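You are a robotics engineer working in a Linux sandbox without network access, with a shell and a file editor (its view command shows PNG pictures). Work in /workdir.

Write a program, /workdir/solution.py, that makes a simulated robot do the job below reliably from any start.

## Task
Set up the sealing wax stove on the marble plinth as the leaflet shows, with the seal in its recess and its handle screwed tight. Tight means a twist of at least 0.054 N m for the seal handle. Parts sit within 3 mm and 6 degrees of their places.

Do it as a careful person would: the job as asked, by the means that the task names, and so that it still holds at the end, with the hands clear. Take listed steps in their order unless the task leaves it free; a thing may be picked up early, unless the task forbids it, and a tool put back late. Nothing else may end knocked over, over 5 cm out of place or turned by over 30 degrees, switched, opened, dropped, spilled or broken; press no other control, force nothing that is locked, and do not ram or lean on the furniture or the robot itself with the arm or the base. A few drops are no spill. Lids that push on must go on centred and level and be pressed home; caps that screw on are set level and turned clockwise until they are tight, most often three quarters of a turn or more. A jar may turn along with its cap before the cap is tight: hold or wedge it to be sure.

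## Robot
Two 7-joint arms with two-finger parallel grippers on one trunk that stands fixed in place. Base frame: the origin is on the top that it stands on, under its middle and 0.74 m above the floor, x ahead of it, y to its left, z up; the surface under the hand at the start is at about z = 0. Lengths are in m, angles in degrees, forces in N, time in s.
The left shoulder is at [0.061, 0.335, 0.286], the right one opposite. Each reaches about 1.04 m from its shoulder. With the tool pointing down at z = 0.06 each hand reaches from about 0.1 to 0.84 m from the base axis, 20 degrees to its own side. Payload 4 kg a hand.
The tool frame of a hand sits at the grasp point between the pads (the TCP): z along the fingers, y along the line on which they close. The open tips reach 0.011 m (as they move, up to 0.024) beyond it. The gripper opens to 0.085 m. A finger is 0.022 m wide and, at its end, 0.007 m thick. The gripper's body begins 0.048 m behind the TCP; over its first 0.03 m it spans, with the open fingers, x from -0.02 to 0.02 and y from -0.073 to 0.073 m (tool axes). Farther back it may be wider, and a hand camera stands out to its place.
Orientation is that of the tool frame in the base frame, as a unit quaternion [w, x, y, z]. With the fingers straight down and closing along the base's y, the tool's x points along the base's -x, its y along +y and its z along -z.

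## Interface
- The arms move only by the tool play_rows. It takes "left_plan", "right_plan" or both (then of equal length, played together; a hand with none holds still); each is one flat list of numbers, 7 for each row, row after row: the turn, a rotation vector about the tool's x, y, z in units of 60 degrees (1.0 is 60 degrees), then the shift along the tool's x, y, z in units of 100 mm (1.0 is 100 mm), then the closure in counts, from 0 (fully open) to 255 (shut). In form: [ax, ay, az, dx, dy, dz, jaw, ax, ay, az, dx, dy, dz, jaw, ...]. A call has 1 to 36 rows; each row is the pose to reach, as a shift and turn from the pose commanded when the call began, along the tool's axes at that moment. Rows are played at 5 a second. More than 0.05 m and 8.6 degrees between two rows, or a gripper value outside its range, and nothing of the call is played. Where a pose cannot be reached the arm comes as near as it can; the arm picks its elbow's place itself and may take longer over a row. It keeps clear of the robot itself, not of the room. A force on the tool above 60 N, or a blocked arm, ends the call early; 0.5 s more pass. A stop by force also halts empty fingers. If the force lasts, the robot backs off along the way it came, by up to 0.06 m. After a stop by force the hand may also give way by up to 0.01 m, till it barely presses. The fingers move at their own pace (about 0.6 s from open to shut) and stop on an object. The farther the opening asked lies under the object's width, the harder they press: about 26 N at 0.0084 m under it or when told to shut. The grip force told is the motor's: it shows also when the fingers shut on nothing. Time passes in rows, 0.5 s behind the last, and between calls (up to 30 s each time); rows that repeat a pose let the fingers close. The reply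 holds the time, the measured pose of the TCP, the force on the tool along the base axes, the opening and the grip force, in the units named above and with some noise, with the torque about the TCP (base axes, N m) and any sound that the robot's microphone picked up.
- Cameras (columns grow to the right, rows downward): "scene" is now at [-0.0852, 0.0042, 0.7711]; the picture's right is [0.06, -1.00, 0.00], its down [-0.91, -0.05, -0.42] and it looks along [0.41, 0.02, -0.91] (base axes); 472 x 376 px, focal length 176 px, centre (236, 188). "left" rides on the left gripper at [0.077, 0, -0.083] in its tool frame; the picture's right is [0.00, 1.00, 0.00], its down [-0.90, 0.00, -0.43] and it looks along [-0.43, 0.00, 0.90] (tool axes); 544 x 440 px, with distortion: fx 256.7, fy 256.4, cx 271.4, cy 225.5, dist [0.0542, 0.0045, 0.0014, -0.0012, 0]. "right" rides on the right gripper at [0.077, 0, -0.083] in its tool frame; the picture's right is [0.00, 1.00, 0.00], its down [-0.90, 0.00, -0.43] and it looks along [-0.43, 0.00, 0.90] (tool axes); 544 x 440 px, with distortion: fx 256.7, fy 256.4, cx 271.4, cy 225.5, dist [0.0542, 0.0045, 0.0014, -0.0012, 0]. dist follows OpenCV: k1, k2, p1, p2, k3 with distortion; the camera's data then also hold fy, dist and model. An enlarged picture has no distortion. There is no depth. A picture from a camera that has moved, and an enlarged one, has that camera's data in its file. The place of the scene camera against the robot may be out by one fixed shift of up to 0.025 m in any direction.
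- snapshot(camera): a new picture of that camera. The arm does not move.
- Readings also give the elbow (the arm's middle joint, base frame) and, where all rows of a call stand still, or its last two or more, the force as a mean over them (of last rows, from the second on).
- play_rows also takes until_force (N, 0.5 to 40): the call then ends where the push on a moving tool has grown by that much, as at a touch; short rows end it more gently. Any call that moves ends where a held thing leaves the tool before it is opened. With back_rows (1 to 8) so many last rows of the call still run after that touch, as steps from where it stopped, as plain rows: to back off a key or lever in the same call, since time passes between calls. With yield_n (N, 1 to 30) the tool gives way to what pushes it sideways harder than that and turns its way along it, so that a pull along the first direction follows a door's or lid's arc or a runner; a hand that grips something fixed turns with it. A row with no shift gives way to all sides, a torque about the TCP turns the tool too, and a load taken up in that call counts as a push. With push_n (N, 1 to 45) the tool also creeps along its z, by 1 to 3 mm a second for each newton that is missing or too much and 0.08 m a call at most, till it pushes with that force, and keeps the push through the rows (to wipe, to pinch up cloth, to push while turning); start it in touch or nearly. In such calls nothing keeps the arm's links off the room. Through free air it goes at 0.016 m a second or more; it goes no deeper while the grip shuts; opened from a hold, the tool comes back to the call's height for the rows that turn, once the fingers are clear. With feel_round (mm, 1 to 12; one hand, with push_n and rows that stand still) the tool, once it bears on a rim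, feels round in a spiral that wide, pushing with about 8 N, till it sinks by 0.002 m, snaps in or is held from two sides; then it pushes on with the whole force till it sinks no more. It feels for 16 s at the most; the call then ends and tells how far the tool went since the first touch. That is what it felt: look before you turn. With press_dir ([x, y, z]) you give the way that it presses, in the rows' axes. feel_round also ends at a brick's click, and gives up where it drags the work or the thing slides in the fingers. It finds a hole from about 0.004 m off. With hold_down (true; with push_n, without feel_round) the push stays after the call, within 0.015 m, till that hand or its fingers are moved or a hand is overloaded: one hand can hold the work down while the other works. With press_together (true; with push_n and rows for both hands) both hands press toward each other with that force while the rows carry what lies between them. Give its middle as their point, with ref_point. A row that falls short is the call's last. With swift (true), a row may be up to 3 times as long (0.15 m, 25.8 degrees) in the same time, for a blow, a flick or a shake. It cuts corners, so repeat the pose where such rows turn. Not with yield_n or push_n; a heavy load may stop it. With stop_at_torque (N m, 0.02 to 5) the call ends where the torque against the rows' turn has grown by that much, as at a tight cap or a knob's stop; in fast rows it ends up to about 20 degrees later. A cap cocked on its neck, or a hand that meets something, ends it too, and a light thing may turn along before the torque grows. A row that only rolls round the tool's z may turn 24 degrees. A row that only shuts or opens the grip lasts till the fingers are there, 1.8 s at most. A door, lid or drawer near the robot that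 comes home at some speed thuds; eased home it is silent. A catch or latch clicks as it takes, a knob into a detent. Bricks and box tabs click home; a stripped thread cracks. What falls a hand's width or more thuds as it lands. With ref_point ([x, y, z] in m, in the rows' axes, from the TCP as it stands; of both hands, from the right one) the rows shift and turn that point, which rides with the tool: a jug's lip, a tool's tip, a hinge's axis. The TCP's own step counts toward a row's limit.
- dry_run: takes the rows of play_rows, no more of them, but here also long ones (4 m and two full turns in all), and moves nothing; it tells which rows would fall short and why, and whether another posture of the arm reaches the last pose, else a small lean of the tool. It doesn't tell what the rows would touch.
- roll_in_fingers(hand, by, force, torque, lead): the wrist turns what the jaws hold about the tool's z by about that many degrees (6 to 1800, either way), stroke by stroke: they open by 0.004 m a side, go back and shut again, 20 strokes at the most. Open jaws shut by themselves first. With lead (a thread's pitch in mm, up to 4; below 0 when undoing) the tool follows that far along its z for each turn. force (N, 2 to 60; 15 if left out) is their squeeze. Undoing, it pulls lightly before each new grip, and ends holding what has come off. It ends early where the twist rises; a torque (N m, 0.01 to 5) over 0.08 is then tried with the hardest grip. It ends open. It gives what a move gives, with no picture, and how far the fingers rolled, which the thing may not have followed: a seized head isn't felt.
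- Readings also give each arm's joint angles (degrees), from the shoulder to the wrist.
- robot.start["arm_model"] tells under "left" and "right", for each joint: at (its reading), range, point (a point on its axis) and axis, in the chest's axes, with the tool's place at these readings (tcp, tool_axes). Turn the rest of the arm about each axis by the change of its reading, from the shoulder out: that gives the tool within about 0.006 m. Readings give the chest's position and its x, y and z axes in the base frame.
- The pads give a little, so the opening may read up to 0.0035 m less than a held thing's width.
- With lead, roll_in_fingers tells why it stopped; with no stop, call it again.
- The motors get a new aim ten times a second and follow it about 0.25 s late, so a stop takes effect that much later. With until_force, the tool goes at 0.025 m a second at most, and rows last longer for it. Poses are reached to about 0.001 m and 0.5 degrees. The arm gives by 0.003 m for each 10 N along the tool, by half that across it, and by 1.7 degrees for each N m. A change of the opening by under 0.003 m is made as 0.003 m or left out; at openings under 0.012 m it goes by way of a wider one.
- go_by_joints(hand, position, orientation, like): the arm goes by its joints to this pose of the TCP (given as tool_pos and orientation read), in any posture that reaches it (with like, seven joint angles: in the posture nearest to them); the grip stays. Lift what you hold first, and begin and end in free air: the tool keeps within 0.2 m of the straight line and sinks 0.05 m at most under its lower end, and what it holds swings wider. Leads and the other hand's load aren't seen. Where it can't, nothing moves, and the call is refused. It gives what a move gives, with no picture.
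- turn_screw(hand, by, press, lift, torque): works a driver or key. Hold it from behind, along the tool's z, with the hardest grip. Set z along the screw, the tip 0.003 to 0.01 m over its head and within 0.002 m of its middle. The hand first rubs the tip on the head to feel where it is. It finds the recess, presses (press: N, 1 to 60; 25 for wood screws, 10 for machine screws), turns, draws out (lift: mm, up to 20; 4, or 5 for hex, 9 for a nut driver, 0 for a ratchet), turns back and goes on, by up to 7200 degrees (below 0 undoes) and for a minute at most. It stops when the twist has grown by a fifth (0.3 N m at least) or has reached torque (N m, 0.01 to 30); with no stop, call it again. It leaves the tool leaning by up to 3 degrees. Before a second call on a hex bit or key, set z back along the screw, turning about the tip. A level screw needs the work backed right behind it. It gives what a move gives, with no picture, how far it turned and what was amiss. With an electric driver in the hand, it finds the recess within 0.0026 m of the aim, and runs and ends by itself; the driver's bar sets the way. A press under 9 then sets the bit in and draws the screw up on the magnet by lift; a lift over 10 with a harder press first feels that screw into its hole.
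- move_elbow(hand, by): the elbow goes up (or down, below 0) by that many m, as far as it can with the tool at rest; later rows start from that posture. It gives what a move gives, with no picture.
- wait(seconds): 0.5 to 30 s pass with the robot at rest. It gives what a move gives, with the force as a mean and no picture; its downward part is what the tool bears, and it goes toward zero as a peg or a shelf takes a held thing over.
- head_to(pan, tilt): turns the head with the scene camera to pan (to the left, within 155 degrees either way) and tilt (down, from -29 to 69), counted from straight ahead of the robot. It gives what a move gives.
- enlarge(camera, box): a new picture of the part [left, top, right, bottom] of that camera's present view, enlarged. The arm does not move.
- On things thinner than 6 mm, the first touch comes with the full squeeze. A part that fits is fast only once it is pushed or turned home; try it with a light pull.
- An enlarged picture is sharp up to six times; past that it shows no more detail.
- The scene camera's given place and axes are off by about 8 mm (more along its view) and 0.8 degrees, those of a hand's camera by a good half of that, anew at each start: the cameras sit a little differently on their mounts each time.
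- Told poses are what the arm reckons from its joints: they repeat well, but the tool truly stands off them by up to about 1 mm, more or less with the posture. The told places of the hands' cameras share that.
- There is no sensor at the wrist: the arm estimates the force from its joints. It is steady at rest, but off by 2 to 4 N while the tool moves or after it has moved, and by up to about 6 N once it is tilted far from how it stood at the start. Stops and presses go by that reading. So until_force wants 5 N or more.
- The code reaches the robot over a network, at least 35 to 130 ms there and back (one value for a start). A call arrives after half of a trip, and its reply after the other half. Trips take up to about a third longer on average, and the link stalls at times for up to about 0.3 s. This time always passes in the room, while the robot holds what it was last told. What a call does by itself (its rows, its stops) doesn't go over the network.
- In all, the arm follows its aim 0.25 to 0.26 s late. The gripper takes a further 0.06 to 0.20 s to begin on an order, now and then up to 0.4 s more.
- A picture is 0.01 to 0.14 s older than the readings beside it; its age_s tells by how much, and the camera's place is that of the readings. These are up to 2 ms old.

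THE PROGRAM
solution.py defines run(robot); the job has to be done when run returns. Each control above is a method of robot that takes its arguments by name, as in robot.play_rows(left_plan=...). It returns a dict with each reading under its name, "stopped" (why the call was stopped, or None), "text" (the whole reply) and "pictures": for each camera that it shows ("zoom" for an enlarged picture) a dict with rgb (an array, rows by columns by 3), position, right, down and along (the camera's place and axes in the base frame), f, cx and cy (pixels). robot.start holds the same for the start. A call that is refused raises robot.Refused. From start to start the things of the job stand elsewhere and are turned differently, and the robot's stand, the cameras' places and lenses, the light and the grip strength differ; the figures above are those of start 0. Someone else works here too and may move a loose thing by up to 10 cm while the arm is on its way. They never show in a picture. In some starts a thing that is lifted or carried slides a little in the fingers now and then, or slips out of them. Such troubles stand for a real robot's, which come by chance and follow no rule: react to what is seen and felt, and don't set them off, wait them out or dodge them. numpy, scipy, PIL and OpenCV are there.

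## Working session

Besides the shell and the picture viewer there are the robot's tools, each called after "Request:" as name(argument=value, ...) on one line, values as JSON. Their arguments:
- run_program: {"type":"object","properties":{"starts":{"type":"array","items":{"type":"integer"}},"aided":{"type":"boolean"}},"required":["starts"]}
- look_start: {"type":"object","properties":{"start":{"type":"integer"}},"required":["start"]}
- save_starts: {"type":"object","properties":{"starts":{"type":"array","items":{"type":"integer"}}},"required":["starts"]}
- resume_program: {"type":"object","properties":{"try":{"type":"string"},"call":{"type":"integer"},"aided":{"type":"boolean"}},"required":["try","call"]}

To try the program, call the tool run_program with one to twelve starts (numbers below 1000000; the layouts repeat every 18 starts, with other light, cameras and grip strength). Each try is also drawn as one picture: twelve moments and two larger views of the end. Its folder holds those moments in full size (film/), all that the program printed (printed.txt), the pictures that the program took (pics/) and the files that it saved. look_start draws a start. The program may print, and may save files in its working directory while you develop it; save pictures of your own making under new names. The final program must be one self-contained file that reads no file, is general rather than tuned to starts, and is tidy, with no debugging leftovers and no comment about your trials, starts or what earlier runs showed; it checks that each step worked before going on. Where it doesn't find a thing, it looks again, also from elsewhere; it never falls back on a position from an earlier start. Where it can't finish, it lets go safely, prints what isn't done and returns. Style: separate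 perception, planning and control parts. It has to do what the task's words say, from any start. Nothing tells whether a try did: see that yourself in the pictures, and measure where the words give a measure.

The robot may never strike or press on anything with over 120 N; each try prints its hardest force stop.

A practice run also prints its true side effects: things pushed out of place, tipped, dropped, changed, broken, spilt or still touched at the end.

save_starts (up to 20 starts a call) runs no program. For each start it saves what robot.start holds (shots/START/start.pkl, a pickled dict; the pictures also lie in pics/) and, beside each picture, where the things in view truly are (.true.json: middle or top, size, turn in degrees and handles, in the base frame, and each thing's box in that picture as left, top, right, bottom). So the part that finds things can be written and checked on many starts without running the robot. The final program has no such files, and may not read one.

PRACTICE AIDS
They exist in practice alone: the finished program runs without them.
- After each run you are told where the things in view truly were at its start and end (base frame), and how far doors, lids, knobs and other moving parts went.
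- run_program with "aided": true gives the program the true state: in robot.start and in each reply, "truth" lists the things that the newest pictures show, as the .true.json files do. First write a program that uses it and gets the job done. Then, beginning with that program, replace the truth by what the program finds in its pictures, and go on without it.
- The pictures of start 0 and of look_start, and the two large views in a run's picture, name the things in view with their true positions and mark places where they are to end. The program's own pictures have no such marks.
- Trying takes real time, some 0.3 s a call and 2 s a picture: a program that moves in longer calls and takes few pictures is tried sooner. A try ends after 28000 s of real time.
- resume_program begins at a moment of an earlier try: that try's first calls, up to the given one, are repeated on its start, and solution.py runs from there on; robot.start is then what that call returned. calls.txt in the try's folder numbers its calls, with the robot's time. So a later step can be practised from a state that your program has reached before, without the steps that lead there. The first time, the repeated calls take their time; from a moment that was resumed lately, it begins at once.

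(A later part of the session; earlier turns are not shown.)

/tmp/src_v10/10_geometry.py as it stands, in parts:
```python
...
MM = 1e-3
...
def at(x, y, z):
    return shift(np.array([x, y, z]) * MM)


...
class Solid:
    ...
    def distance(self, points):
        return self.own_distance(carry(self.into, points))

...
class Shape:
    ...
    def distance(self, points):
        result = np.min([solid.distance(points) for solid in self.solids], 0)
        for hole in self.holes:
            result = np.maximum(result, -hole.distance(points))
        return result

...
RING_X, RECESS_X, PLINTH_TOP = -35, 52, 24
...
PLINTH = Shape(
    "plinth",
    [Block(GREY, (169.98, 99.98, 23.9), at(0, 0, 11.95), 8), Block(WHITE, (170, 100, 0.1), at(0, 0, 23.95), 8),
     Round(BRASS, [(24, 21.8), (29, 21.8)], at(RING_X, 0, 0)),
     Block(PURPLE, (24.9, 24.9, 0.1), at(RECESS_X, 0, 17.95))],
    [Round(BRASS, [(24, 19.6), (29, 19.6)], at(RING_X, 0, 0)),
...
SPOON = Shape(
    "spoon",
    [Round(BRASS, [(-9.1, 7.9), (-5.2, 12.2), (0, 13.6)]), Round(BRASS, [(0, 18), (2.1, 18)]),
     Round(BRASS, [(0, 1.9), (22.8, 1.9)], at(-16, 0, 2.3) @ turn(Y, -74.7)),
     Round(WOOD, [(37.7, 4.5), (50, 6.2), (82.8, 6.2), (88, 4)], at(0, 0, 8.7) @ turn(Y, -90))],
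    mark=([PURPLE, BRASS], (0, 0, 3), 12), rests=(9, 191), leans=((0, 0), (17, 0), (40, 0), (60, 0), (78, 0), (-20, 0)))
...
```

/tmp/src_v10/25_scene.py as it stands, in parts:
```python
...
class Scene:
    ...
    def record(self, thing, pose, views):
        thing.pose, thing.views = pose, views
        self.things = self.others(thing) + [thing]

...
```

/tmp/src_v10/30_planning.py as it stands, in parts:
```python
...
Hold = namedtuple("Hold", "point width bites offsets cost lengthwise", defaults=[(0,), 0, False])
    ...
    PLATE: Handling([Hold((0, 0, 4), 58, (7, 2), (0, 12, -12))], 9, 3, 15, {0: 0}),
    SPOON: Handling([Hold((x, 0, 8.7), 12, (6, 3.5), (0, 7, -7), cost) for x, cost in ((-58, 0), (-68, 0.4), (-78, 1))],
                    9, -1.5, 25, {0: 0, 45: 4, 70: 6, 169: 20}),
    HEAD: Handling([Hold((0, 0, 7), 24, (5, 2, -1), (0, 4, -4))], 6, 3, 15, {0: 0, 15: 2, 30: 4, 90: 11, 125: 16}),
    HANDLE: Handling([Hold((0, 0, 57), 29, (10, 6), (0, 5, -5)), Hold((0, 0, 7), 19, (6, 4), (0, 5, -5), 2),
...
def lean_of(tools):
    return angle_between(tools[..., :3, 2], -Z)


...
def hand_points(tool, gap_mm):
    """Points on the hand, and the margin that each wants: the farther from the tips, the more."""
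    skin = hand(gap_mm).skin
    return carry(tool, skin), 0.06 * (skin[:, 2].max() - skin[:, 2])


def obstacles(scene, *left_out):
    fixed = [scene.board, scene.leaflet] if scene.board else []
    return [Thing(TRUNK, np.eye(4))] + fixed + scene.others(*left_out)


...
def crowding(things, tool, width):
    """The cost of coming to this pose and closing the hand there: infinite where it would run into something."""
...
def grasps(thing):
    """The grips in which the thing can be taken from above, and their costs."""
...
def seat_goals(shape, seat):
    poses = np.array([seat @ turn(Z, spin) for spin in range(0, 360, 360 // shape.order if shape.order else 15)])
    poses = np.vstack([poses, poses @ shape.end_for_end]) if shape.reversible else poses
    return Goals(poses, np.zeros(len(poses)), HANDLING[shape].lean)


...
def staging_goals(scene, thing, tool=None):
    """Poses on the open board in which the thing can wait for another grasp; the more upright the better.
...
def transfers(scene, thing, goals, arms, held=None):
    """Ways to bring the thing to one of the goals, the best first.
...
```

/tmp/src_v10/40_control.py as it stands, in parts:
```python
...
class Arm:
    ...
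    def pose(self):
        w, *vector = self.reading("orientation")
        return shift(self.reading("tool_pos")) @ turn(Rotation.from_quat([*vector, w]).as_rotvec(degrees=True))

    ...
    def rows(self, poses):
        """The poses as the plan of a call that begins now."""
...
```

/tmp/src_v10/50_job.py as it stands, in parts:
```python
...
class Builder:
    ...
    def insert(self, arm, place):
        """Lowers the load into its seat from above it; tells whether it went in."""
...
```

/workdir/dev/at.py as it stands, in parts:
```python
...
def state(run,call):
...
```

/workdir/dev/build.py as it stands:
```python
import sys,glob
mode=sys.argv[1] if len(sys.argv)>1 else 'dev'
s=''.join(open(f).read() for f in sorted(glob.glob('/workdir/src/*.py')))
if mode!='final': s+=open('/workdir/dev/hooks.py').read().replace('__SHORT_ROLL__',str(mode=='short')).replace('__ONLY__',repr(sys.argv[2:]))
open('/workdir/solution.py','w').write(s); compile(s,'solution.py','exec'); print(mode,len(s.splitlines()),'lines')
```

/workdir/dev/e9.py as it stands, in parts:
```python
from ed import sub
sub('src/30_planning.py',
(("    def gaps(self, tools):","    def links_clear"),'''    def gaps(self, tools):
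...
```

```bash
cd /workdir && cat dev/env.py dev/resume.py dev/ed.py; cat dev/t8.py | head -40; sed -n 250,275p runs/035_start162/calls.txt | cut -c1-200
```

```text
import sys,pickle,cv2,numpy as np,glob,time
sys.path.insert(0,'/workdir/dev')
from show import *
def load(*names):
    g={'__name__':'sol'}
    import types
    m=types.ModuleType('sol'); sys.modules['sol']=m
    for f in sorted(glob.glob('/workdir/src/*.py')):
        if not names or any(n in f for n in names): exec(compile(open(f).read(),f,'exec'),m.__dict__)
    return m
S=load()
globals().update({k:v for k,v in S.__dict__.items() if not k.startswith('__')})
def toolpose(st,side):
    q=st[side+'_orientation']; T=shift(st[side+'_tool_pos']); T[:3,:3]=Rotation.from_quat([*q[1:],q[0]]).as_matrix(); return T
def toldcam(p):
    T=shift(p['position']); T[:3,:3]=np.array([p['right'],p['down'],p['along']]).T; return T
def draw(view,items,zoom=1,others=()):
    im=np.clip(view.rgb[...,::-1],0,255).astype(np.uint8); im=cv2.resize(im,None,fx=zoom,fy=zoom,interpolation=cv2.INTER_CUBIC)
    for shape,pose in items:
        e=view.edges(shape,pose,others)
        for u,o in zip(e.pixels,e.outline): cv2.circle(im,tuple(np.round(((u+0.5)*zoom-0.5)*16).astype(int).tolist()),18,(0,255,0) if o else (0,0,255),-1,cv2.LINE_AA,4)
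    return im
np.set_printoptions(precision=2,suppress=True,linewidth=200)
STARTS=[0,1,2,3,5,6,7,10,11,12,13,14]
def data(s): return pickle.load(open(f'/workdir/runs/012_start{s}/log.pkl','rb'))

def setup(s):
    d=data(s); V={}
    for side in ('left','right'):
        E=[e for e in d['log'] if e['side']==side]
        cam=calibrate([E[1]['pic']],board_blue(E[0]['pic']['rgb']),E[1]['st'][side+'_finger_gap'])
        for e in E: V.setdefault(e['name'],[]).append(View(e['pic'],cam,toolpose(e['st'],side),e['st'][side+'_finger_gap']))
    return d,V
"""python resume.py RUN CALL: a build that takes up that try's state after CALL calls"""
from at import *
import subprocess,base64
run,call=sys.argv[1],int(sys.argv[2]); sc,T,arms,V,P=state(run,call); d=pickle.load(open(f'/tmp/state_{run}_{call}.pkl','rb'))
new=Scene(); new.find_board([V[3],V[5]]); b=new.leaflet.shape.solids[0]; d['leaflet']=(b.half,b.frame,new.leaflet.pose)
subprocess.run(['python','/workdir/dev/build.py',*(sys.argv[3:] or ['dev'])])
open('/workdir/solution.py','a').write(f'''
import base64 as _b64
_D = _pickle.loads(_b64.b64decode({base64.b64encode(pickle.dumps(d))!r}))
def _survey(s, parts):
    sc = s.scene; sc.board = Thing(BOARD, _D['board']); h, fr, lp = _D['leaflet']; sc.leaflet = Thing(Shape('leaflet', [Block(WHITE, h * 2 / MM, fr)]), lp)
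    sc.things = [Thing(shape, sc.board.pose @ place) for shape, place in FITTINGS]
    rows = sorted([r for r in _D['things'] if r[0] in [t.shape.name for t in [s.plinth] + parts]], key=lambda r: (r[0] != 'plinth', not r[3])); free = list(zip(parts, [p for _, p in STEPS]))
    for name, pose, known, seated in rows:
        if name == 'plinth': th = s.plinth
        else:
            th, place = min([f for f in free if f[0].shape.name == name], key=lambda f: length((s.plinth.pose @ f[1] - pose)[:2, 3]) * seated); free = [f for f in free if f[0] is not th]
            if seated: s.seated[th] = inverse(s.plinth.pose) @ pose
        th.pose = pose
        if known: sc.things.append(th)
    for arm in s.arms: a = _D['arms'][arm.side]; arm.camera = Camera(a['mount'], a['blue'])
Watcher.survey = _survey
_init = Arm.__init__
def _arm(s, robot, side, readings):
    readings.setdefault('arm_model', _pickle.loads(_b64.b64decode({base64.b64encode(pickle.dumps(pickle.load(open(f"/workdir/runs/{run}/log.pkl","rb"))[0]["arm_model"]))!r}))); _init(s, robot, side, readings)
Arm.__init__ = _arm
''')
def sub(p,*pairs):
    p='/workdir/'+p; s=open(p).read()
    for a,b in pairs:
        if isinstance(a,tuple): i=s.index(a[0]); a=s[i:s.index(a[1],i)] if a[1] else s[i:]
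        assert s.count(a)==1,(p,a,s.count(a)); s=s.replace(a,b)
    open(p,'w').write(s)
from env import *
SH={v.name:v for v in vars(S).values() if isinstance(v,Shape)}
START,_=pickle.load(open('/workdir/runs/015_start31/log.pkl','rb'))
CH={s:Chain(START['arm_model'][s],START['chest position']) for s in SHOULDERS}
LY={int(r.split('start')[1]):pickle.load(open(r+'/log.pkl','rb'))['truth']['wax stove leaflet']['centre'][1]/MM for r in glob.glob('/workdir/runs/012_start*')}
def load_scene(s):
    b,th=pickle.load(open(f'/workdir/dev/scene{s}.pkl','rb')); sc=Scene(); sc.board=Thing(BOARD,b); sc.leaflet=Thing(Shape('leaflet',[Block(WHITE,(40,436,300),at(20,0,150))]),shift(b[:3,3])@at(166,0,0)@turn(Y,27)@at(0,LY[s]-b[1,3]/MM,0)); [sc.record(Thing(SH[n],p),p,[]) for n,p in th]; return sc
def seats(P):
    return [(TEA_LIGHT,P@at(RING_X,0,24))]+[(PILLAR,P@at(RING_X+x,y,15)) for x,y in CORNERS]+[(PLATE,P@at(RING_X,0,72)),(SPOON,P@at(RING_X,0,80)),(HEAD,P@at(RECESS_X,0,18)),(HANDLE,P@at(RECESS_X,0,41))]
HOPS=[]
def iq(q): return None if q is None else str(np.round(q).astype(int).tolist()).replace(' ','')
def go(sc,Q,side,T,gap,th=None,grip=None,then=()):
    o='left' if side=='right' else 'right'; ch=CH[side]
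    things=obstacles(sc,th)+[Thing(hand(40),CH[o].stance(Q[o]).tool)]+list(CH[o].links(Q[o]))
    load=carry(inverse(grip.pose),th.shape.skin[::3]) if th else None
    t0=time.time(); R=Router(ch,things,gap,load); way=next(filter(None,(R.route(Q[side],e,0) for e in end_postures(ch,side,Q[side],T,then))),None); cpu=time.time()-t0
    if way is None: return 'NOWAY',0
    HOPS.append((len(way),th is not None,cpu)); t=sum(0.7+abs(b-a).max()/19.5 for a,b in zip([Q[side]]+way,way))
    TT=R.tools(np.vstack([np.linspace(a,b,2+int(abs(b-a).max()/2)) for a,b in zip([Q[side]]+way,way)])); Q[side]=way[-1]
    b=np.array([carry(t,load)[:,2].min() for t in TT])/MM if th else None
    return f"{len(way)}h{t:.0f}s g{R.gaps(TT).min()/MM:.0f}"+(f" b{b.mean():.0f}/{b.max():.0f}" if th else '')+(f' cpu{cpu:.1f}' if cpu>1 else ''),t
if __name__=='__main__':
  for s in [int(a) for a in sys.argv[1:]]:
    sc=load_scene(s); P=[t for t in sc.things if t.shape is PLINTH][0].pose; done=[]; total=0; sides=''
    Q={side:CH[side].solve(T:=vantage(TABLE_HALVES[side],0.43,lean=7),easiest(side,T).joints) for side in SHOULDERS}
    print(s)
    for shape,seat in seats(P):
        th=[t for t in sc.things if t.shape is shape and t not in done][0]; done.append(th)
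        for k in range(4):
            t0=time.time(); tr=next(transfers(sc,th,seat_goals(shape,seat),Q),None); kind='seat'
            if tr is None: tr=next(transfers(sc,th,staging_goals(sc,th),Q),None); kind='stage'
            if tr is None: print('   ',shape.name,'NO PLAN',time.time()-t0); break
            pick,put=th.pose@tr.grip.pose,tr.goal@tr.grip.pose; t1=time.time(); side=tr.side; o='left' if side=='right' else 'right'; sides+=side[0]
            O=obstacles(sc,th); c=[crowding(O,T,tr.grip.width) for T in (pick,put)]; R=[]
            pk=parking(o,Q[o])
            if apart(CH[o].stance(Q[o]).tool,pk)[0]>0.03: R.append(go(sc,Q,o,pk,40))
            R.append(go(sc,Q,side,pick@STAND_OFF,tr.grip.width+9,then=[pick]))
            q1=CH[side].solve(pick,Q[side]); Q[side]=CH[side].solve(raised(pick,HANDLING[shape].depth*MM+HOVER),Q[side])
            R.append(go(sc,Q,side,raised(put,HOVER+HANDLING[shape].depth*MM*(kind=='seat')),tr.grip.width,th,tr.grip,then=[put]))
            q2=CH[side].solve(put,Q[side]); Q[side]=CH[side].solve(put@STAND_OFF,Q[side]); total+=sum(r[1] for r in R)
250 514.1 s play_rows
251 518.9 s go_by_joints
252 521.6 s go_by_joints
253 524.3 s go_by_joints
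254 525.8 s go_by_joints
255 527.1 s go_by_joints
256 528.5 s go_by_joints
257 530.1 s wait
258 539.8 s go_by_joints
259 541.4 s play_rows
260 541.5 s enlarge
261 543.1 s enlarge
262 574.1 s go_by_joints
263 575.0 s play_rows
264 575.1 s enlarge
265 576.7 s enlarge
266 607.5 s go_by_joints
267 608.4 s play_rows
268 608.5 s enlarge
269 610.1 s enlarge
270 640.9 s go_by_joints
271 641.8 s play_rows
272 641.9 s enlarge
273 643.4 s enlarge
274 676.3 s go_by_joints
275 679.2 s go_by_joints
```

```bash
cd /workdir && cat src/20_perception.py src/25_scene.py
```

```text
# ======================================================================================
# Perception: fitting the shapes to the edges in the hand cameras' pictures
# ======================================================================================

# Tones are (brightness, red over blue, green over both) as logarithms, counted from the board's blue.
TONES = {
    BLUE: ((-2.0, -0.5, -0.12), (0.9, 0.28, 0.12)),
    WHITE: ((0.2, 0.33, -0.10), (3.0, 0.92, 0.10)),
    GREY: ((-3.0, 0.20, -0.12), (3.0, 0.92, 0.10)),
    DARK: ((-3.0, 0.25, -0.12), (0.3, 0.85, 0.10)),
    BRASS: ((-2.0, 0.10, 0.11), (3.0, 4.00, 2.00)),
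    WOOD: ((-2.0, 0.85, -0.16), (0.7, 1.90, 0.04)),
    TAN: ((0.0, 0.90, 0.02), (3.0, 1.70, 0.17)),
    PURPLE: ((-2.0, -0.2, -2.00), (1.0, 0.90, -0.20)),
    MIRROR: ((-9.0, -9.0, -9.00), (9.0, 9.00, 9.00)),
}
TONE_SOFTNESS = np.array([0.4, 0.16, 0.06], np.float32)
CAMERA_MOUNT = at(77, 0, -83) @ turn(Y, -25.4) @ turn(Z, 90)
PICTURE_SIZE, PICTURE_MIDDLE = np.array([544, 440]), np.array([271.4, 225.5])
PICTURE_FOCAL, PICTURE_BULGE = 256.5, 0.0542

Edges = namedtuple("Edges", "points pixels normals colours outline weights")


def tones(rgb):
    red, green, blue = cv2.split(np.log(rgb + np.float32(4)))
    return cv2.merge([green, red - blue, green - (red + blue) / 2])


def board_blue(rgb):
    """The tone of the board in a picture of which it fills a good part."""
    all_tones = tones(cv2.blur(rgb.astype(np.float32), (3, 3))).reshape(-1, 3)
    return np.median(all_tones[all_tones[:, 1] < np.percentile(all_tones[:, 1], 8) + 0.15], 0)


def sample(image, pixels):
    flat = pixels.astype(np.float32).reshape(len(pixels), -1, 2)
    values = cv2.remap(image, flat, None, cv2.INTER_LINEAR, borderMode=cv2.BORDER_REPLICATE)
    return values.reshape(pixels.shape[:-1] + image.shape[2:])


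def contrast(a, b):
    """How plainly two colours differ, from 0 to 1."""
    difference = length(a - b) / (length(a + b) / 2 + 30)
    return difference ** 2 / (difference ** 2 + 0.1 ** 2)


@dataclass
class Camera:
    """What is learnt about a hand's camera: its pose on the tool and the board's tone in it."""
    mount: np.ndarray
    blue: np.ndarray = None

    def box(self, tool, point, radius):
        """The part of the picture that shows a ball about point, or None if that is out of view."""
        x, y, depth = carry(inverse(tool @ self.mount), point)
        if depth < 0.03:
            return None
        slant = np.array([x, y]) / depth
        middle = PICTURE_MIDDLE + PICTURE_FOCAL * slant * (1 + PICTURE_BULGE * slant @ slant)
        size = PICTURE_FOCAL * radius / depth
        if (middle < size / 2).any() or (middle > PICTURE_SIZE - size / 2).any():
            return None
        half = np.clip(size * (1 + slant @ slant / 2), 37, 180) * np.array([1.23, 1])
        middle = np.clip(middle, half + 1, PICTURE_SIZE - half - 1)
        return [*(middle - half), *(middle + half)]


class View:
    """An enlarged picture, with the pose of the camera that took it."""

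    def __init__(self, picture, camera, tool, gap=None):
        self.pose = tool @ camera.mount
        self.eye, self.into = self.pose[:3, 3], inverse(self.pose)
        self.focal, self.centre = float(picture["f"]), np.array([picture["cx"], picture["cy"]], float)
        self.rgb = cv2.GaussianBlur(picture["rgb"].astype(np.float32), (0, 0), 0.8)
        self.size, self.blue, self.maps = np.array(self.rgb.shape[1::-1]), camera.blue, {}
        self.open = np.ones(self.rgb.shape[:2], np.uint8)
        for solid in fingers(gap) + PALM[:1] if gap is not None else []:
            corners = self.project(carry(tool, solid.surface(1.0)))
            cv2.fillConvexPoly(self.open, cv2.convexHull(corners.astype(np.int32)), 0)
        self.open = cv2.erode(self.open, np.ones((7, 7), np.uint8))

    def project(self, points):
        local = carry(self.into, points)
        return self.focal * local[..., :2] / np.maximum(local[..., 2:], 0.01) + self.centre

    def onto_level(self, pixels, height):
        """Where the rays of the pixels meet a level."""
        slant = (np.asarray(pixels) - self.centre) / self.focal
        rays = slant @ self.pose[:3, :2].T + self.pose[:3, 2]
        return self.eye + rays * (height - self.eye[2]) / np.minimum(rays[..., 2:], -0.05)

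    def scale(self, point):
        """Pixels a metre at this point."""
        return self.focal / max(carry(self.into, point)[2], 0.01)

    def facing(self, shape, pose):
        """How far the shape's top is turned to the camera, from -1 to 1."""
        return unit(self.eye - carry(pose, shape.middle)) @ pose[:3, 2]

    def shows(self, pixels):
        column, row = np.clip(pixels, 0, self.size - 1).astype(int).T
        return ((pixels > 2) & (pixels < self.size - 3)).all(1) & (self.open[row, column] > 0)

    def likeness(self, colour):
        """How much each pixel looks like the colour, from 0 to 1."""
        if colour not in self.maps:
            low, high = np.array(TONES[colour], np.float32)
            tone = tones(self.rgb) - self.blue
            inside = np.minimum(tone - low, high - tone) / TONE_SOFTNESS
            self.maps[colour] = np.clip(inside.min(2) + 0.5, 0, 1).astype(np.float32)
        return self.maps[colour]

    @cached_property
    def glare(self):
        """How far each pixel is washed out to white, as polished metal may be."""
        return np.clip((self.rgb[..., :2].min(2) - 225) / 20, 0, 1)

    def speck(self, point):
        """By what share the darkest spot close to the point is darker than what lies round it."""
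        offsets = np.array(list(product(np.arange(-6, 6.1, 0.25), repeat=2)))
        patch = sample(self.rgb, self.project(point) + offsets * MM * self.scale(point)).mean(1).reshape(49, 49)
        patch = cv2.GaussianBlur(patch, (0, 0), 1)
        filled = cv2.morphologyEx(patch, cv2.MORPH_CLOSE, np.ones((13, 13)))
        return (1 - patch / filled)[12:-12, 12:-12].max()

    def step(self, points, offset):
        """How much brighter it is just beyond each point than just short of it, from -1 to 1; 0 out of view."""
        ends = [self.project(points + sign * offset) for sign in (1, -1)]
        beyond, short = (np.log(sample(self.rgb, pixels).mean(1) + 25) for pixels in ends)
        return np.tanh((beyond - short) / 0.06) * self.shows(ends[0])

    def own_colour(self, colours, pixels):
        result = np.zeros(pixels.shape[:-1], np.float32)
        for colour in set(colours):
            result[colours == colour] = sample(self.likeness(colour), pixels[colours == colour])
        return result

    def edges(self, shape, pose, others=()):
        """The shape's edge points that should show in this picture."""
        points, tangents, outward, colours, outline = shape.edges(carry(inverse(pose), self.eye))
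        points, tangents, outward = carry(pose, points), tangents @ pose[:3, :3].T, outward @ pose[:3, :3].T
        pixels = self.project(points)
        along, out = (self.project(points + MM * d) - pixels for d in (tangents, outward))
        normals = unit(along[:, ::-1] * [1, -1])
        normals *= np.where((normals * out).sum(1) < 0, -1, 1)[:, None]
        middle, shown = carry(pose, shape.middle), self.shows(pixels)
        for other in others:
            if length(other.middle - middle) < other.shape.radius + shape.radius + 0.06:
                shown[shown] = ~meets(other, points[shown], self.eye - points[shown])
        foreshortening = np.minimum(length(along) / (self.scale(middle) * MM), 1)
        weights = foreshortening * np.where(outline, 1, 0.4) * np.where(colours == MIRROR, 0.3, 1)
        return Edges(*(c[shown] for c in (points, pixels, normals, colours, outline, weights)))

    def evidence(self, edges, pixels, side):
        """How well each edge point is borne out at the pixels, looking side pixels to either side."""
        step = side * edges.normals[:, None]
        inner, outer = pixels - step, pixels + step
        own, other = self.own_colour(edges.colours, inner), self.own_colour(edges.colours, outer)
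        own = np.maximum(own, sample(self.glare, inner) * (edges.colours == BRASS)[:, None])
        colour = own * (1 - 0.5 * other * edges.outline[:, None])
        return contrast(sample(self.rgb, inner), sample(self.rgb, outer)) * (0.1 + 0.9 * colour)

    def slide(self, shape, pose, reach, others=()):
        """The best score of the shape when moved across the picture by up to reach, and that move."""
        edges, scale = self.edges(shape, pose, others), self.scale(carry(pose, shape.middle))
        if len(edges.points) < 12:
            return 0.0, np.zeros(3)
        edges = Edges(*(column[::1 + len(edges.points) // 130] for column in edges))
        side = max(1.5, min(0.06 * shape.radius, reach / 2) * scale)
        steps = side * np.arange(-(count := int(reach * scale / side + 0.5)), count + 1)
        moves = np.stack(np.meshgrid(steps, steps), -1).reshape(-1, 2)
        scores = edges.weights @ self.evidence(edges, edges.pixels[:, None] + moves, side)
        scores *= (1 - 0.05 * (length(moves) / (reach * scale)) ** 2) / (edges.weights.sum() + 3)
        return scores.max(), self.pose[:3, :2] @ moves[scores.argmax()] / scale

    def nearest_edges(self, edges, reach):
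        """For each edge point: how many pixels outward the picture's edge lies, and how plain it is."""
        count, side = int(reach / 0.6) + 2, 1.2
        offsets = 0.6 * np.arange(-count, count + 1)
        pixels = edges.pixels[:, None] + offsets[:, None] * edges.normals[:, None]
        across, along = side * edges.normals[:, None], 1.5 * edges.normals[:, None, ::-1] * [1, -1]
        inner, outer = (sum(sample(self.rgb, pixels + sign * across + k * along) for k in (-1, 0, 1)) / 3
                        for sign in (-1, 1))
        slope = length(inner - outer)
        peak = (slope[:, 1:-1] >= slope[:, :-2]) & (slope[:, 1:-1] > slope[:, 2:])
        plain = np.sqrt(contrast(inner, outer) * self.evidence(edges, pixels, 3.0))[:, 1:-1] * peak
        best = (plain * np.exp(-(offsets[1:-1] / reach) ** 2)).argmax(1)
        rows = np.arange(len(best))
        before, top, after = (slope[rows, best + k] for k in range(3))
        fine = np.clip((before - after) / (2 * (before - 2 * top + after) - 1e-6), -0.5, 0.5)
        return offsets[best + 1] + 0.6 * fine, plain[rows, best]

    def support(self, shape, pose, others=()):
        """The share of the shape's edges that the picture shows where they should be."""
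        edges = self.edges(shape, pose, others)
        if len(edges.points) < 12:
            return None
        near = max(1.0, 0.45 * MM * self.scale(carry(pose, shape.middle)))
        offsets, plain = self.nearest_edges(edges, 2 * near)
        return edges.weights @ (plain * np.exp(-(offsets / near) ** 2 / 2)) / (edges.weights.sum() + 3)

    @cached_property
    def ridges(self):
        """The pixels on the picture's edges, and how plain each is."""
        grey = np.log(cv2.GaussianBlur(self.rgb, (0, 0), 0.8).mean(2) + 25)
        slopes = [cv2.Sobel(grey, cv2.CV_32F, *order, scale=1 / 8) for order in ((1, 0), (0, 1))]
        steepness = np.hypot(*slopes)
        faintest = 1e4 * max(0.008, 2.5 * np.median(steepness))
        lines = cv2.Canny(*(np.int16(1e4 * slope) for slope in slopes), faintest, 1.7 * faintest, L2gradient=True)
        rows, columns = np.nonzero(lines * self.open)
        return np.c_[columns, rows], np.tanh(steepness[rows, columns] / 0.025)

    def explained(self, shape, pose, others=()):
        """The share of the picture's edges of the shape's colour near it that the shape accounts for."""
        edges, middle = self.edges(shape, pose, others), carry(pose, shape.middle)
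        pixels, plain = self.ridges
        coloured = cv2.dilate(self.likeness(shape.solids[0].colour), np.ones((5, 5)))[pixels[:, 1], pixels[:, 0]]
        near = (length(pixels - self.project(middle)) < 1.5 * shape.radius * self.scale(middle)) & (coloured > 0.5)
        offsets = (pixels[near, None] - edges.pixels) / (MM * self.scale(middle))
        across = (offsets * edges.normals).sum(2)
        match = np.exp(-(across / 0.8) ** 2 - (length(offsets) / 2.5) ** 4).max(1, initial=0)
        return plain[near] @ match / (plain[near].sum() + 1)


Fit = namedtuple("Fit", "pose support")


def fit(shape, guess, views, slack, reach=0.0, others=(), axes=np.eye(3)):
    """The pose near guess at which the shape's edges lie on those in the views.

    slack says how far the pose is likely to lie from guess: along the three axes (mm) and about
    them (degrees). All views but the last may be off by a shift of their own, as the arm is.
    """
    pose, start = guess, carry(guess, shape.middle)
    shifts = np.array([view.slide(shape, guess, reach, others)[1] if reach else np.zeros(3) for view in views])
    pose, shifts = shift(shifts[-1]) @ pose, shifts - shifts[-1]
    stiffness = np.kron(np.eye(2), axes.T) / (np.asarray(slack) * np.repeat([MM, np.pi / 180], 3))[:, None]
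    count = 3 + 3 * len(views)
    for width in np.array([2.2, 1.6, 1.1, 0.8, 0.6, 0.5]) * MM * (1 + shape.radius / 0.05):
        middle, sights = carry(pose, shape.middle), []
        for k, view in enumerate(views):
            edges = view.edges(shape, shift(shifts[k]) @ pose, others)
            if len(edges.points) >= 12:
                pixels = max(2.0, width * view.scale(middle))
                offsets, plain = view.nearest_edges(edges, pixels)
                gradient = np.stack([((view.project(edges.points + 1e-5 * axis) - edges.pixels) * edges.normals).sum(1)
                                     for axis in (X, Y, Z)], 1) / 1e-5
                rows = np.zeros((len(offsets), count + 3))
                rows[:, :6] = np.hstack([gradient, np.cross(edges.points - middle - shifts[k], gradient)])
                rows[:, 6 + 3 * k:9 + 3 * k] = gradient
                weights = edges.weights * plain * 60 / (edges.weights.sum() + 30)
                sights.append((rows[:, :count], offsets, weights, pixels / 3))
        prior = np.eye(count) / (1.5 * MM)
        prior[:6, :6] = stiffness
        strayed = np.r_[middle - start, np.radians(rotation_vector(pose @ inverse(guess))), shifts[:-1].ravel()]
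        step = np.zeros(count)
        for softness in (2, 1.4, 1, 1):
            normal, pull = prior.T @ prior, -prior.T @ prior @ strayed
            for rows, offsets, weights, noise in sights:
                weighted = rows.T * weights / (1 + ((offsets - rows @ step) / (softness * noise)) ** 2) ** 2
                normal, pull = normal + weighted @ rows, pull + weighted @ offsets
            step = np.linalg.solve(normal, pull)
        pose = shift(step[:3]) @ turn_about(middle, np.degrees(step[3:6])) @ pose
        shifts[:-1] += step[6:].reshape(-1, 3)
    supports = [view.support(shape, shift(offset) @ pose, others) for view, offset in zip(views, shifts)]
    return Fit(pose, [support or 0.0 for support in supports])


def fit_held(part, tool, view, others, just_taken):
< truncated lines 274-284 >
...=lambda option: option[0])[1]


def calibrate(pictures, blue, gap):
    """A hand's camera with its true pose on the tool, from where both open finger pads show in its pictures."""
    views = [View(picture, Camera(CAMERA_MOUNT, blue), np.eye(4)) for picture in pictures]
    pads = [pad(gap, side) for side in (-1, 1)]
    both = Shape("pads", pads[0].solids + pads[1].solids)
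    poses = [fit(both, shift(depth * MM * view.pose[:3, 2]), [view], (10, 10, 10, 0.5, 0.5, 0.5), 10 * MM).pose
             for view, depth in product(views, range(-20, 21, 4))]
    best = max(poses, key=lambda pose: sum(min(view.support(each, pose) or 0 for each in pads) for view in views))
    return Camera(inverse(best) @ CAMERA_MOUNT, blue)


# The heights (mm) at which parts rest on these, and in the plinth's holes; a pillar's pin hangs down into its holder.
FLOORS = {PLINTH: [(PLINTH.solids[0], 35), (PLINTH.holes[1], 29)] + [(hole, 26) for hole in PLINTH.holes[2:]],
          STAND: [(STAND.solids[0], 23)], REST: [(REST.solids[0], 23)], HOLDER: [(HOLDER.solids[0], 13)]}
# The leaflet leans back behind the board. Along its foot run the upright lines of its sides, frames and grey panel.
LEAFLET_FOOT, LEAFLET_LEAN, LEAFLET_WIDTH = (157, 190), 27, 420  # its foot is so many mm behind the board's middle
LEAFLET_LINES = [210, 200, 0, -57, -172, -200, -210]  # mm to the left of its middle
PLAIN = 0.58  # a fit with this much support leaves no doubt


class Scene:
    """What is known to be on the table, and how to find a thing among the rest."""

    def __init__(self):
        self.board, self.leaflet, self.things = None, None, []

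    def find_board(self, views):
        """Places the board and its fittings; tells whether the views bear them out."""
        points = []
        for view in views:
            blue = ((view.likeness(BLUE) > 0.5) * view.open).astype(np.uint8)
            rows, columns = np.nonzero(cv2.morphologyEx(blue, cv2.MORPH_OPEN, np.ones((15, 15))))
            points.append(view.onto_level(np.c_[columns, rows], BOARD_TOP))
        middle, size, angle = cv2.minAreaRect(np.vstack(points)[:, :2].astype(np.float32))
        guess = shift([*middle, 0]) @ turn(Z, wrap(angle + 90 * (size[0] > size[1]), 180))
        pose = fit(BOARD, guess, views, (30, 30, 0.5, 0.1, 0.1, 3)).pose

        def score(board):
            return np.mean([max(view.slide(shape, board @ place, 8 * MM)[0] for view in views)
                            for shape, place in FITTINGS])

        self.board = Thing(BOARD, max((pose, pose @ turn(Z, 180)), key=score))
        self.things = [Thing(shape, self.board.pose @ place) for shape, place in FITTINGS]
        self.leaflet = self.find_leaflet(views)
        return score(self.board.pose)

    def find_leaflet(self, views):
        """Places the leaflet by its foot and its upright lines; if they don't show, it fills all its possible room."""
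        def steps(face, ys, heights, across):
            points = carry(face, np.array(list(product([0], ys, heights))) * MM)
            return np.reshape([view.step(points, 2 * MM * face[:3, :3] @ across) for view in views],
                              (len(views), len(ys), -1))

        faces = [shift(self.board.pose[:3, 3]) @ at(foot, 0, 0) @ turn(Z, yaw) @ turn(Y, LEAFLET_LEAN)
                 for foot, yaw in product(span(*LEAFLET_FOOT, 1), (0, -1, 1, -2, 2))]
        face = max(faces, key=lambda face: steps(face, range(-130, 131, 2), [0], Z).sum())
        lines = abs(steps(face, range(-400, 401), range(12, 40, 2), Y)).mean(2).max(0)
        middles = np.arange(-150, 151)
        scores = lines[400 + middles[:, None] + LEAFLET_LINES].mean(1)
        seen = scores.max() > 0.15
        body = Block(WHITE, (40, LEAFLET_WIDTH + (16 if seen else 220), 300), at(18, 0, 150))
        return Thing(Shape("leaflet", [body]), face @ at(0, middles[scores.argmax()], 0) if seen else faces[0])

    def record(self, thing, pose, views):
        thing.pose, thing.views = pose, views
        self.things = self.others(thing) + [thing]

    def others(self, *left_out):
        return [thing for thing in self.things if thing not in left_out]

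    def on_board(self, points, margin=0.0):
        local = carry(inverse(self.board.pose), points)
        return (abs(local[..., :2]) < BOARD.solids[0].half[:2] - margin).all(-1)

    def on_table(self, points):
        """Whether the points are on the table, and not where the leaflet stands."""
        x, y, _ = np.moveaxis(points - self.board.pose[:3, 3], -1, 0)
        behind = (x > 0.165) & (abs(points[..., 1] - self.leaflet.middle[1]) < (LEAFLET_WIDTH / 2 + 15) * MM)
        return (x > -0.37) & (x < 0.35) & (abs(y) < 0.8) & ~behind

    def floors(self, points):
        """The height of the table, or of the board or a flat top on it, under each point."""
        heights = BOARD_TOP * self.on_board(points)
        for thing in self.things:
            for solid, height in FLOORS.get(thing.shape, []):
                local = carry(inverse(thing.pose), points) * [1, 1, 0] + (20 if thing.shape is PLINTH else 9) * MM * Z
                heights = np.where(solid.distance(local) < 0, height * MM, heights)
        return heights

    def seats(self, shape):
        """The poses in which the shape would sit in the plinth, or on what is seated there."""
        return [thing.pose @ place for thing in self.things if thing.shape is PLINTH
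                for seated, place in STEPS if seated is shape]

    def near_step(self, point, radius):
        """Whether the floor's height changes within radius of the point."""
        around = point + np.array([carry(turn(Z, yaw), (radius + 3 * MM) * X) for yaw in range(0, 360, 20)])
        return np.ptp(self.floors(np.vstack([around, point]))) > 0

    def patches(self, colour, radius, view, others):
        """The pixels that look most like a patch of this colour and radius (mm), and belong to none of the others."""
        grid = np.stack(np.meshgrid(*map(np.arange, view.size)), -1)
        places = view.onto_level(grid, BOARD_TOP)
        free = view.open * (self.on_board(places, 3 * MM) if colour == WHITE else self.on_table(places))
        for other in others:
            for solid in other.shape.solids:
                if colour in (solid.colour, {TAN: BRASS, GREY: WHITE}.get(solid.colour)):
                    corners = view.project(carry(other.pose, solid.surface(0.01)))
                    cv2.fillConvexPoly(free, cv2.convexHull(corners.astype(np.int32)), 0)
        free = cv2.erode(free, np.ones((5, 5)))
        size = radius * MM * view.scale(places[tuple(view.size[::-1] // 2)])
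        likeness = cv2.morphologyEx(view.likeness(colour), cv2.MORPH_CLOSE, np.ones((int(0.8 * size) | 1,) * 2)) * free
        response = cv2.GaussianBlur(likeness, (0, 0), 0.6 * size) - cv2.GaussianBlur(likeness, (0, 0), 1.3 * size)
        peaks = (response >= cv2.dilate(response, np.ones((int(size) | 1,) * 2))) & (response > 0.06)
        return grid[peaks][np.argsort(-response[peaks])[:7]]

    def guesses(self, shape, view, pixel, step):
        """The poses in which the shape may lie with its mark at this pixel."""
        mark, place = np.array(shape.mark[1]) * MM, view.onto_level(pixel, 2 * BOARD_TOP)
        floor = self.floors(place) if shape is not PLINTH else BOARD_TOP
        leans = shape.leans if self.near_step(place, 1.5 * shape.radius) else ()
        for tilt, spin in [*product(shape.rests, [0]), *leans]:
            rest = turn(Y, -tilt) @ turn(Z, spin)
            skin = carry(rest, shape.skin - mark)
            foot = skin[skin[:, 2].argmin()]
            period = 360 if tilt % 180 else 360 / shape.order if shape.order else step
            for yaw in spread(0, period, step):
                levels = {float(floor)}
                if (tilt, spin) in leans:
                    levels.add(float(self.floors(view.onto_level(pixel, floor - foot[2]) + carry(turn(Z, yaw), foot))))
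                for level in levels:
                    yield shift(view.onto_level(pixel, level - foot[2])) @ turn(Z, yaw) @ rest @ shift(-mark)

    def free_places(self, view, others):
        """Places 25 mm apart all over the floors in view, where none of the others is."""
        grid = np.array(list(product(span(-0.05, 0.7, 0.025), span(-0.9, 0.9, 0.025), [0])))
        grid = grid[self.on_table(grid) & view.shows(view.project(grid))]
        grid[:, 2] = self.floors(grid)
        return grid[np.min([other.distance(grid + 14 * MM * Z) for other in others], 0) > 4 * MM]

    def spot(self, shape, views, others):
        """Rough poses at which the shape may be, the likeliest first."""
        (colours, _, radius), found, step = shape.mark, [], 9 if shape is PLINTH else 24
        for view in views:
            groups = [(self.guesses(shape, view, pixel, step), 1)
                      for colour in colours for pixel in self.patches(colour, radius, view, others)]
            if shape is TEA_LIGHT:  # only its outline tells it from the white table and plinth
                groups.append((map(shift, self.free_places(view, others)), 3))
            for guesses, count in groups:
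                slides = [(*view.slide(shape, guess, 0.6 * shape.radius), guess) for guess in guesses]
                slides.sort(key=lambda slide: -slide[0])
                found += [(score, shift(offset) @ guess) for score, offset, guess in slides[:count]]
        distinct = []
        for _, pose in sorted(found, key=lambda entry: -entry[0]):
            middle = carry(pose, shape.middle)
            if all(length(middle - carry(other, shape.middle)) > min(shape.radius, 0.03) for other in distinct):
                distinct.append(pose)
        return distinct

    def recognise(self, shape, rough, views, others, *rivals):
        """How the shape lies near a rough pose, whichever way round, by enlarged views; or else a rival fit."""
        mark = np.array(shape.mark[1]) * MM
        pixel = views[-1].project(carry(rough, mark))
        guesses = list(self.guesses(shape, views[-1], pixel, 6 if shape is PLINTH else 12))
        reach = 6 * MM + 0.2 * shape.radius
        scores = [sum(view.slide(shape, guess, reach)[0] for view in views) for guess in guesses]
        ranked = [guesses[k] for k in np.argsort(scores)[::-1]]
        tilts = [round(guess[2, 2], 2) for guess in ranked]
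        best = [guess for k, guess in enumerate(ranked) if tilts[:k].count(tilts[k]) < 2]
        best += [seat for seat in self.seats(shape) if length(views[-1].project(carry(seat, mark)) - pixel)
                 < shape.radius * views[-1].scale(seat[:3, 3])]

        def merit(found):
            return np.mean([support * view.explained(shape, found.pose, others)
                            for view, support in zip(views, found.support)])

        return max([*rivals, *(self.settle(shape, guess, views, others) for guess in [rough] + best)], key=merit)

    def settle(self, shape, guess, views, others):
        """Fits a thing at rest: flat on its floor, unless it leans on something or is caught up on it."""
        reach = 6 * MM + 0.2 * shape.radius
        if shape is PLINTH:
            guess = shift([*guess[:2, 3], BOARD_TOP]) @ turn(Z, heading(guess[:3, 0]))
            fits = [fit(shape, guess @ at(x, y, 0), views, (3, 3, 0.5, 0.2, 0.2, 2), 0, others)
                    for x, y in [(0, 0), *product((-2.5, 2.5), repeat=2)]]
            fits.append(fit(shape, guess, views, (20, 20, 0.5, 0.2, 0.2, 15), reach, others))
            return max(fits, key=lambda found: found.support[-1] - min(0.08, 12 * length((found.pose - guess)[:3, 3])))
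        free = Thing(shape, fit(shape, guess, views, (20, 20, 2, 8, 8, 15), reach, others).pose)
        rest = shape.nearest_rest(free.pose[2, :3])
        axis, lean = aligning(free.pose[:3, :3] @ rest, Z)
        flat = Thing(shape, turn_about(free.middle, axis, lean) @ free.pose)
        flat = fit(shape, self.landed(flat, views[-1]), views, (20, 20, 0.4, 0.3, 0.3, 10), 3 * MM, others)
        if not self.may_lean(free, others):
            return flat
        leaning = fit(shape, self.landed(free, views[-1]), views, (20, 20, 0.4, 3, 3, 10), 3 * MM, others)
        nearly_level = rest[2] == 1 and np.radians(lean) * shape.girth < 0.75 * BOARD_TOP
        found = leaning if leaning.support[-1] > flat.support[-1] + (0.1 if nearly_level else -0.03) else flat
        caught = found
        for _ in range(3 * (found.support[-1] < PLAIN + 0.1)):
            caught = fit(shape, caught.pose, views, (20, 20, 20, 15, 15, 15), 6 * MM, others)
        skin = carry(caught.pose, shape.skin)
        sunk = (skin[:, 2] < self.floors(skin) - 3 * MM).mean() > 0.02
        return caught if not sunk and caught.support[-1] > max(0.45, found.support[-1] + 0.12) else found

    def landed(self, thing, view):
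        """The thing's pose, moved along the line of sight until it rests on a floor."""
        drop = min(np.unique(self.floors(carry(thing.pose, thing.shape.skin))) - thing.bottom, key=abs)
        ray = thing.middle - view.eye
        return shift(ray * drop / min(ray[2], -0.5 * length(ray)) * (abs(drop) < 14 * MM)) @ thing.pose

    def may_lean(self, thing, others):
        """Whether there is a step or another thing for it to lean on."""
        skin = carry(thing.pose, thing.shape.skin)
        return self.near_step(thing.middle, thing.shape.radius) or any(
            other.distance(skin).min() < 4 * MM for other in others)

    @staticmethod
    def right_way_round(shape, found, view):
        """The fit, with a tea light turned end for end if the face in view says so: its top has the wick."""
        facing = view.facing(shape, found.pose)
        if shape is not TEA_LIGHT or abs(facing) < 0.35:
            return found
        top_in_view = found.pose if facing > 0 else found.pose @ shape.end_for_end
        has_wick = view.speck(carry(top_in_view, WICK)) > 0.1
        return found._replace(pose=top_in_view if has_wick else top_in_view @ shape.end_for_end)

    def is_real(self, shape, found, view, others, expected):
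        """Whether the view bears a fit out, and it takes up no other thing's room."""
        skin = carry(found.pose, shape.skin)
        inside = max(np.mean(other.distance(skin) < -2 * MM) for other in others)
        if shape is TEA_LIGHT and found.pose[2, 2] < 0.5 and any(
                shape.misfit(seat, found.pose)[0] < 8 * MM for seat in self.seats(shape)):
            return False  # without a wick, that is the empty ring
        if expected:
            return found.support[-1] > 0.28 and inside < 0.1
        if shape is TEA_LIGHT and abs(view.facing(shape, found.pose)) < 0.25:
            return False  # seen from the side, any straight edge would pass for it
        in_view = view.shows(view.project(skin)).mean() > (0.3 if shape is PLINTH else 0.7)
        return found.support[-1] > {PLINTH: 0.33, HEAD: 0.4}.get(shape, 0.48) and inside < 0.1 and in_view
```

```bash
cd /workdir && python - <<'E'
import sys; sys.path.insert(0,'dev'); from ed import sub
sub('src/30_planning.py',('''for x, cost in ((-58, 0), (-68, 0.4), (-78, 1))],
                    9, -1.5,''','''for x, cost in ((-58, 0), (-68, 0.4), (-78, 1))]
                    + [Hold((0, 0, 1), 36, (6, 4.5), (0, 4, -4), 6)],
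                    9, -1.5,'''))
E
cat > dev/b3.py <<'E'
from at import *
import t8
for call in (260,264):
    sc,T,arms,V,P=state('035_start162',call)
    pl=[t for t in T if t.shape is PLINTH][0]; th=[t for t in T if t.shape is SPOON][0]
    print(th in sc.things, th.middle/MM, th.pose[:3,2], th.bottom/MM)
    if th not in sc.things: sc.record(th,th.pose,[])
    Q={s:a['q'] for s,a in arms.items()}
    t0=time.time()
    print('seat',[(tr.side,tr.grip.width,round(lean_of(th.pose@tr.grip.pose))) for tr in islice(transfers(sc,th,seat_goals(SPOON,pl.pose@at(RING_X,0,80)),Q),4)],time.time()-t0)
    print(call,[(tr.side,tr.grip.width,round(lean_of(th.pose@tr.grip.pose)),(tr.goal[:3,3]/MM).round()) for tr in islice(transfers(sc,th,staging_goals(sc,th),Q),4)],time.time()-t0)
E
cd dev && timeout 570 python b3.py
```

```text
tea light: no hand can get at the tea light
pillar: no hand can get at the pillar
plate: no hand can get at the plate
spoon: no hand can get at the spoon
spoon: it has slipped out of the fingers
replay ended: end
False [392.68 -11.23 113.88] [-0.  0.  1.] 101.89979645400176
seat [('right', 12, 0), ('left', 12, 0), ('right', 12, 20), ('right', 12, 10)] 0.09358525276184082
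260 [('left', 12, 0, array([ 245., -100.,   20.])), ('right', 12, 0, array([ 245., -100.,   20.])), ('right', 12, 20, array([268., -73.,  20.])), ('right', 12, 10, array([ 247., -118.,   20.]))] 0.7470881938934326
tea light: no hand can get at the tea light
pillar: no hand can get at the pillar
plate: no hand can get at the plate
spoon: no hand can get at the spoon
spoon: it has slipped out of the fingers
spoon: no hand can get at the spoon
replay ended: end
False [373.13 -38.3   24.33] [-0.16 -0.14  0.98] 4.185922883622457
seat [] 0.7913532257080078
264 [] 3.1271750926971436
```

```bash
cd /workdir/dev && sed -i 's/for call in (260,264)/for call in (268,)/' b3.py && cat >> b3.py <<'E'
    G,C=grasps(th); O=obstacles(sc,th); rows=[]
    for g,c in zip(G,C):
        if g.width!=36: continue
        p=th.pose@g.pose; fits=th.distance(hand_points(p,g.width+9)[0]).min()/MM; cr=crowding(O,p,g.width)
        cl=[min(o.distance(hand_points(p,g.width+9)[0])-hand_points(p,g.width+9)[1])/MM for o in O]
        rows.append((-min(cl),c+cr,g.width,lean_of(p),fits,cr,O[int(np.argmin(cl))].shape.name))
    for r in sorted(rows)[:14]: print([round(float(x),1) for x in r[:6]],r[6])
E
timeout 570 python b3.py | tail -20
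```

```text
spoon: no hand can get at the spoon
spoon: no hand can get at the spoon
replay ended: end
False [374.97 -37.53  30.51] [-0.17 -0.17  0.97] 9.103259471445417
seat [] 1.1003873348236084
268 [('left', 36, 4, array([ 263., -137.,   20.])), ('right', 36, 4, array([ 263., -137.,   20.])), ('left', 36, 20, array([ 250., -124.,   20.])), ('left', 36, 11, array([ 263., -137.,   20.]))] 3.3168365955352783
[-4.8, 6.5, 36.0, 3.7, 4.5, 0.2] board
[-4.8, 8.0, 36.0, 3.7, 4.5, 0.2] board
[-4.8, 6.3, 36.0, 3.7, 4.5, 0.2] board
[-4.8, 7.7, 36.0, 3.7, 4.5, 0.2] board
[-4.8, 6.5, 36.0, 3.7, 4.5, 0.2] board
[-4.8, 7.7, 36.0, 3.7, 4.5, 0.2] board
[-4.3, 6.6, 36.0, 10.7, 4.5, 0.3] board
[-4.3, 7.9, 36.0, 10.7, 4.5, 0.3] board
[-4.3, 8.0, 36.0, 10.7, 4.5, 0.3] board
[-4.3, 6.6, 36.0, 10.7, 4.5, 0.3] board
[-3.9, 6.7, 36.0, 20.3, 4.5, 0.4] board
[-3.9, 7.9, 36.0, 20.3, 4.5, 0.4] board
[-3.6, 6.6, 36.0, 10.7, 4.5, 0.5] board
[-3.6, 8.0, 36.0, 10.7, 4.5, 0.5] board
```

```bash
cd /workdir/dev && timeout 570 python resume.py 035_start162 259 short | tail -3
```

```text
spoon: no hand can get at the spoon
spoon: it has slipped out of the fingers
replay ended: end
```

Request:
resume_program(try="035_start162", call=259)

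```text
start 162: the program ran to its end; ended at 922 s after 157 calls; force stops 0; side effects: none; picture: runs/036_start162/film.png
truly, at the start (base frame, m): marble plinth middle [0.335, 0.036, 0.026], turned 160.0 degrees; tea light middle [0.25, 0.219, 0.019], turned 139.0 degrees; brass pillar middle [0.26, 0.275, 0.046], turned -90.0 degrees; brass pillar middle [0.33, 0.335, 0.046], turned -90.0 degrees; brass pillar middle [0.33, 0.275, 0.046], turned -90.0 degrees; stove plate middle [0.36, 0.195, 0.027], turned -90.0 degrees; melting spoon middle [0.356, -0.285, 0.024], turned -109.0 degrees; square seal head middle [0.188, -0.261, 0.014], turned 88.0 degrees; seal handle middle [0.147, -0.047, 0.013], turned -99.0 degrees; blue project board middle [0.34, 0.035, 0.012], turned -90.0 degrees; wax stove leaflet middle [0.612, -0.038, 0.133], turned -89.0 degrees; towel middle [0.315, 0.658, 0.008], its own corners [[0.434, 0.808, 0.003], [0.252, 0.822, 0.001], [0.238, 0.507, 0.001], [0.368, 0.501, 0.001]], 44% lying open
truly, at the end (base frame, m): marble plinth middle [0.335, 0.036, 0.026], turned 160.0 degrees; tea light middle [0.368, 0.024, 0.043], turned 77.0 degrees; brass pillar middle [0.38, -0.003, 0.059], turned -170.0 degrees; brass pillar middle [0.395, 0.036, 0.059], turned -161.0 degrees; brass pillar middle [0.355, 0.051, 0.059], turned -80.0 degrees; brass pillar middle [0.341, 0.012, 0.059], turned -95.0 degrees; stove plate middle [0.368, 0.024, 0.087], turned -110.0 degrees; melting spoon middle [0.4, 0.012, 0.094], turned 160.0 degrees; square seal head middle [0.286, 0.054, 0.043], turned 68.0 degrees; seal handle middle [0.286, 0.054, 0.088], turned -148.0 degrees; towel middle [0.315, 0.658, 0.008], its own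 corners [[0.434, 0.808, 0.003], [0.252, 0.822, 0.001], [0.238, 0.507, 0.001], [0.368, 0.501, 0.001]], 44% lying open
seal head: it has slipped out of the fingers
Not done: tightening the seal handle.
```

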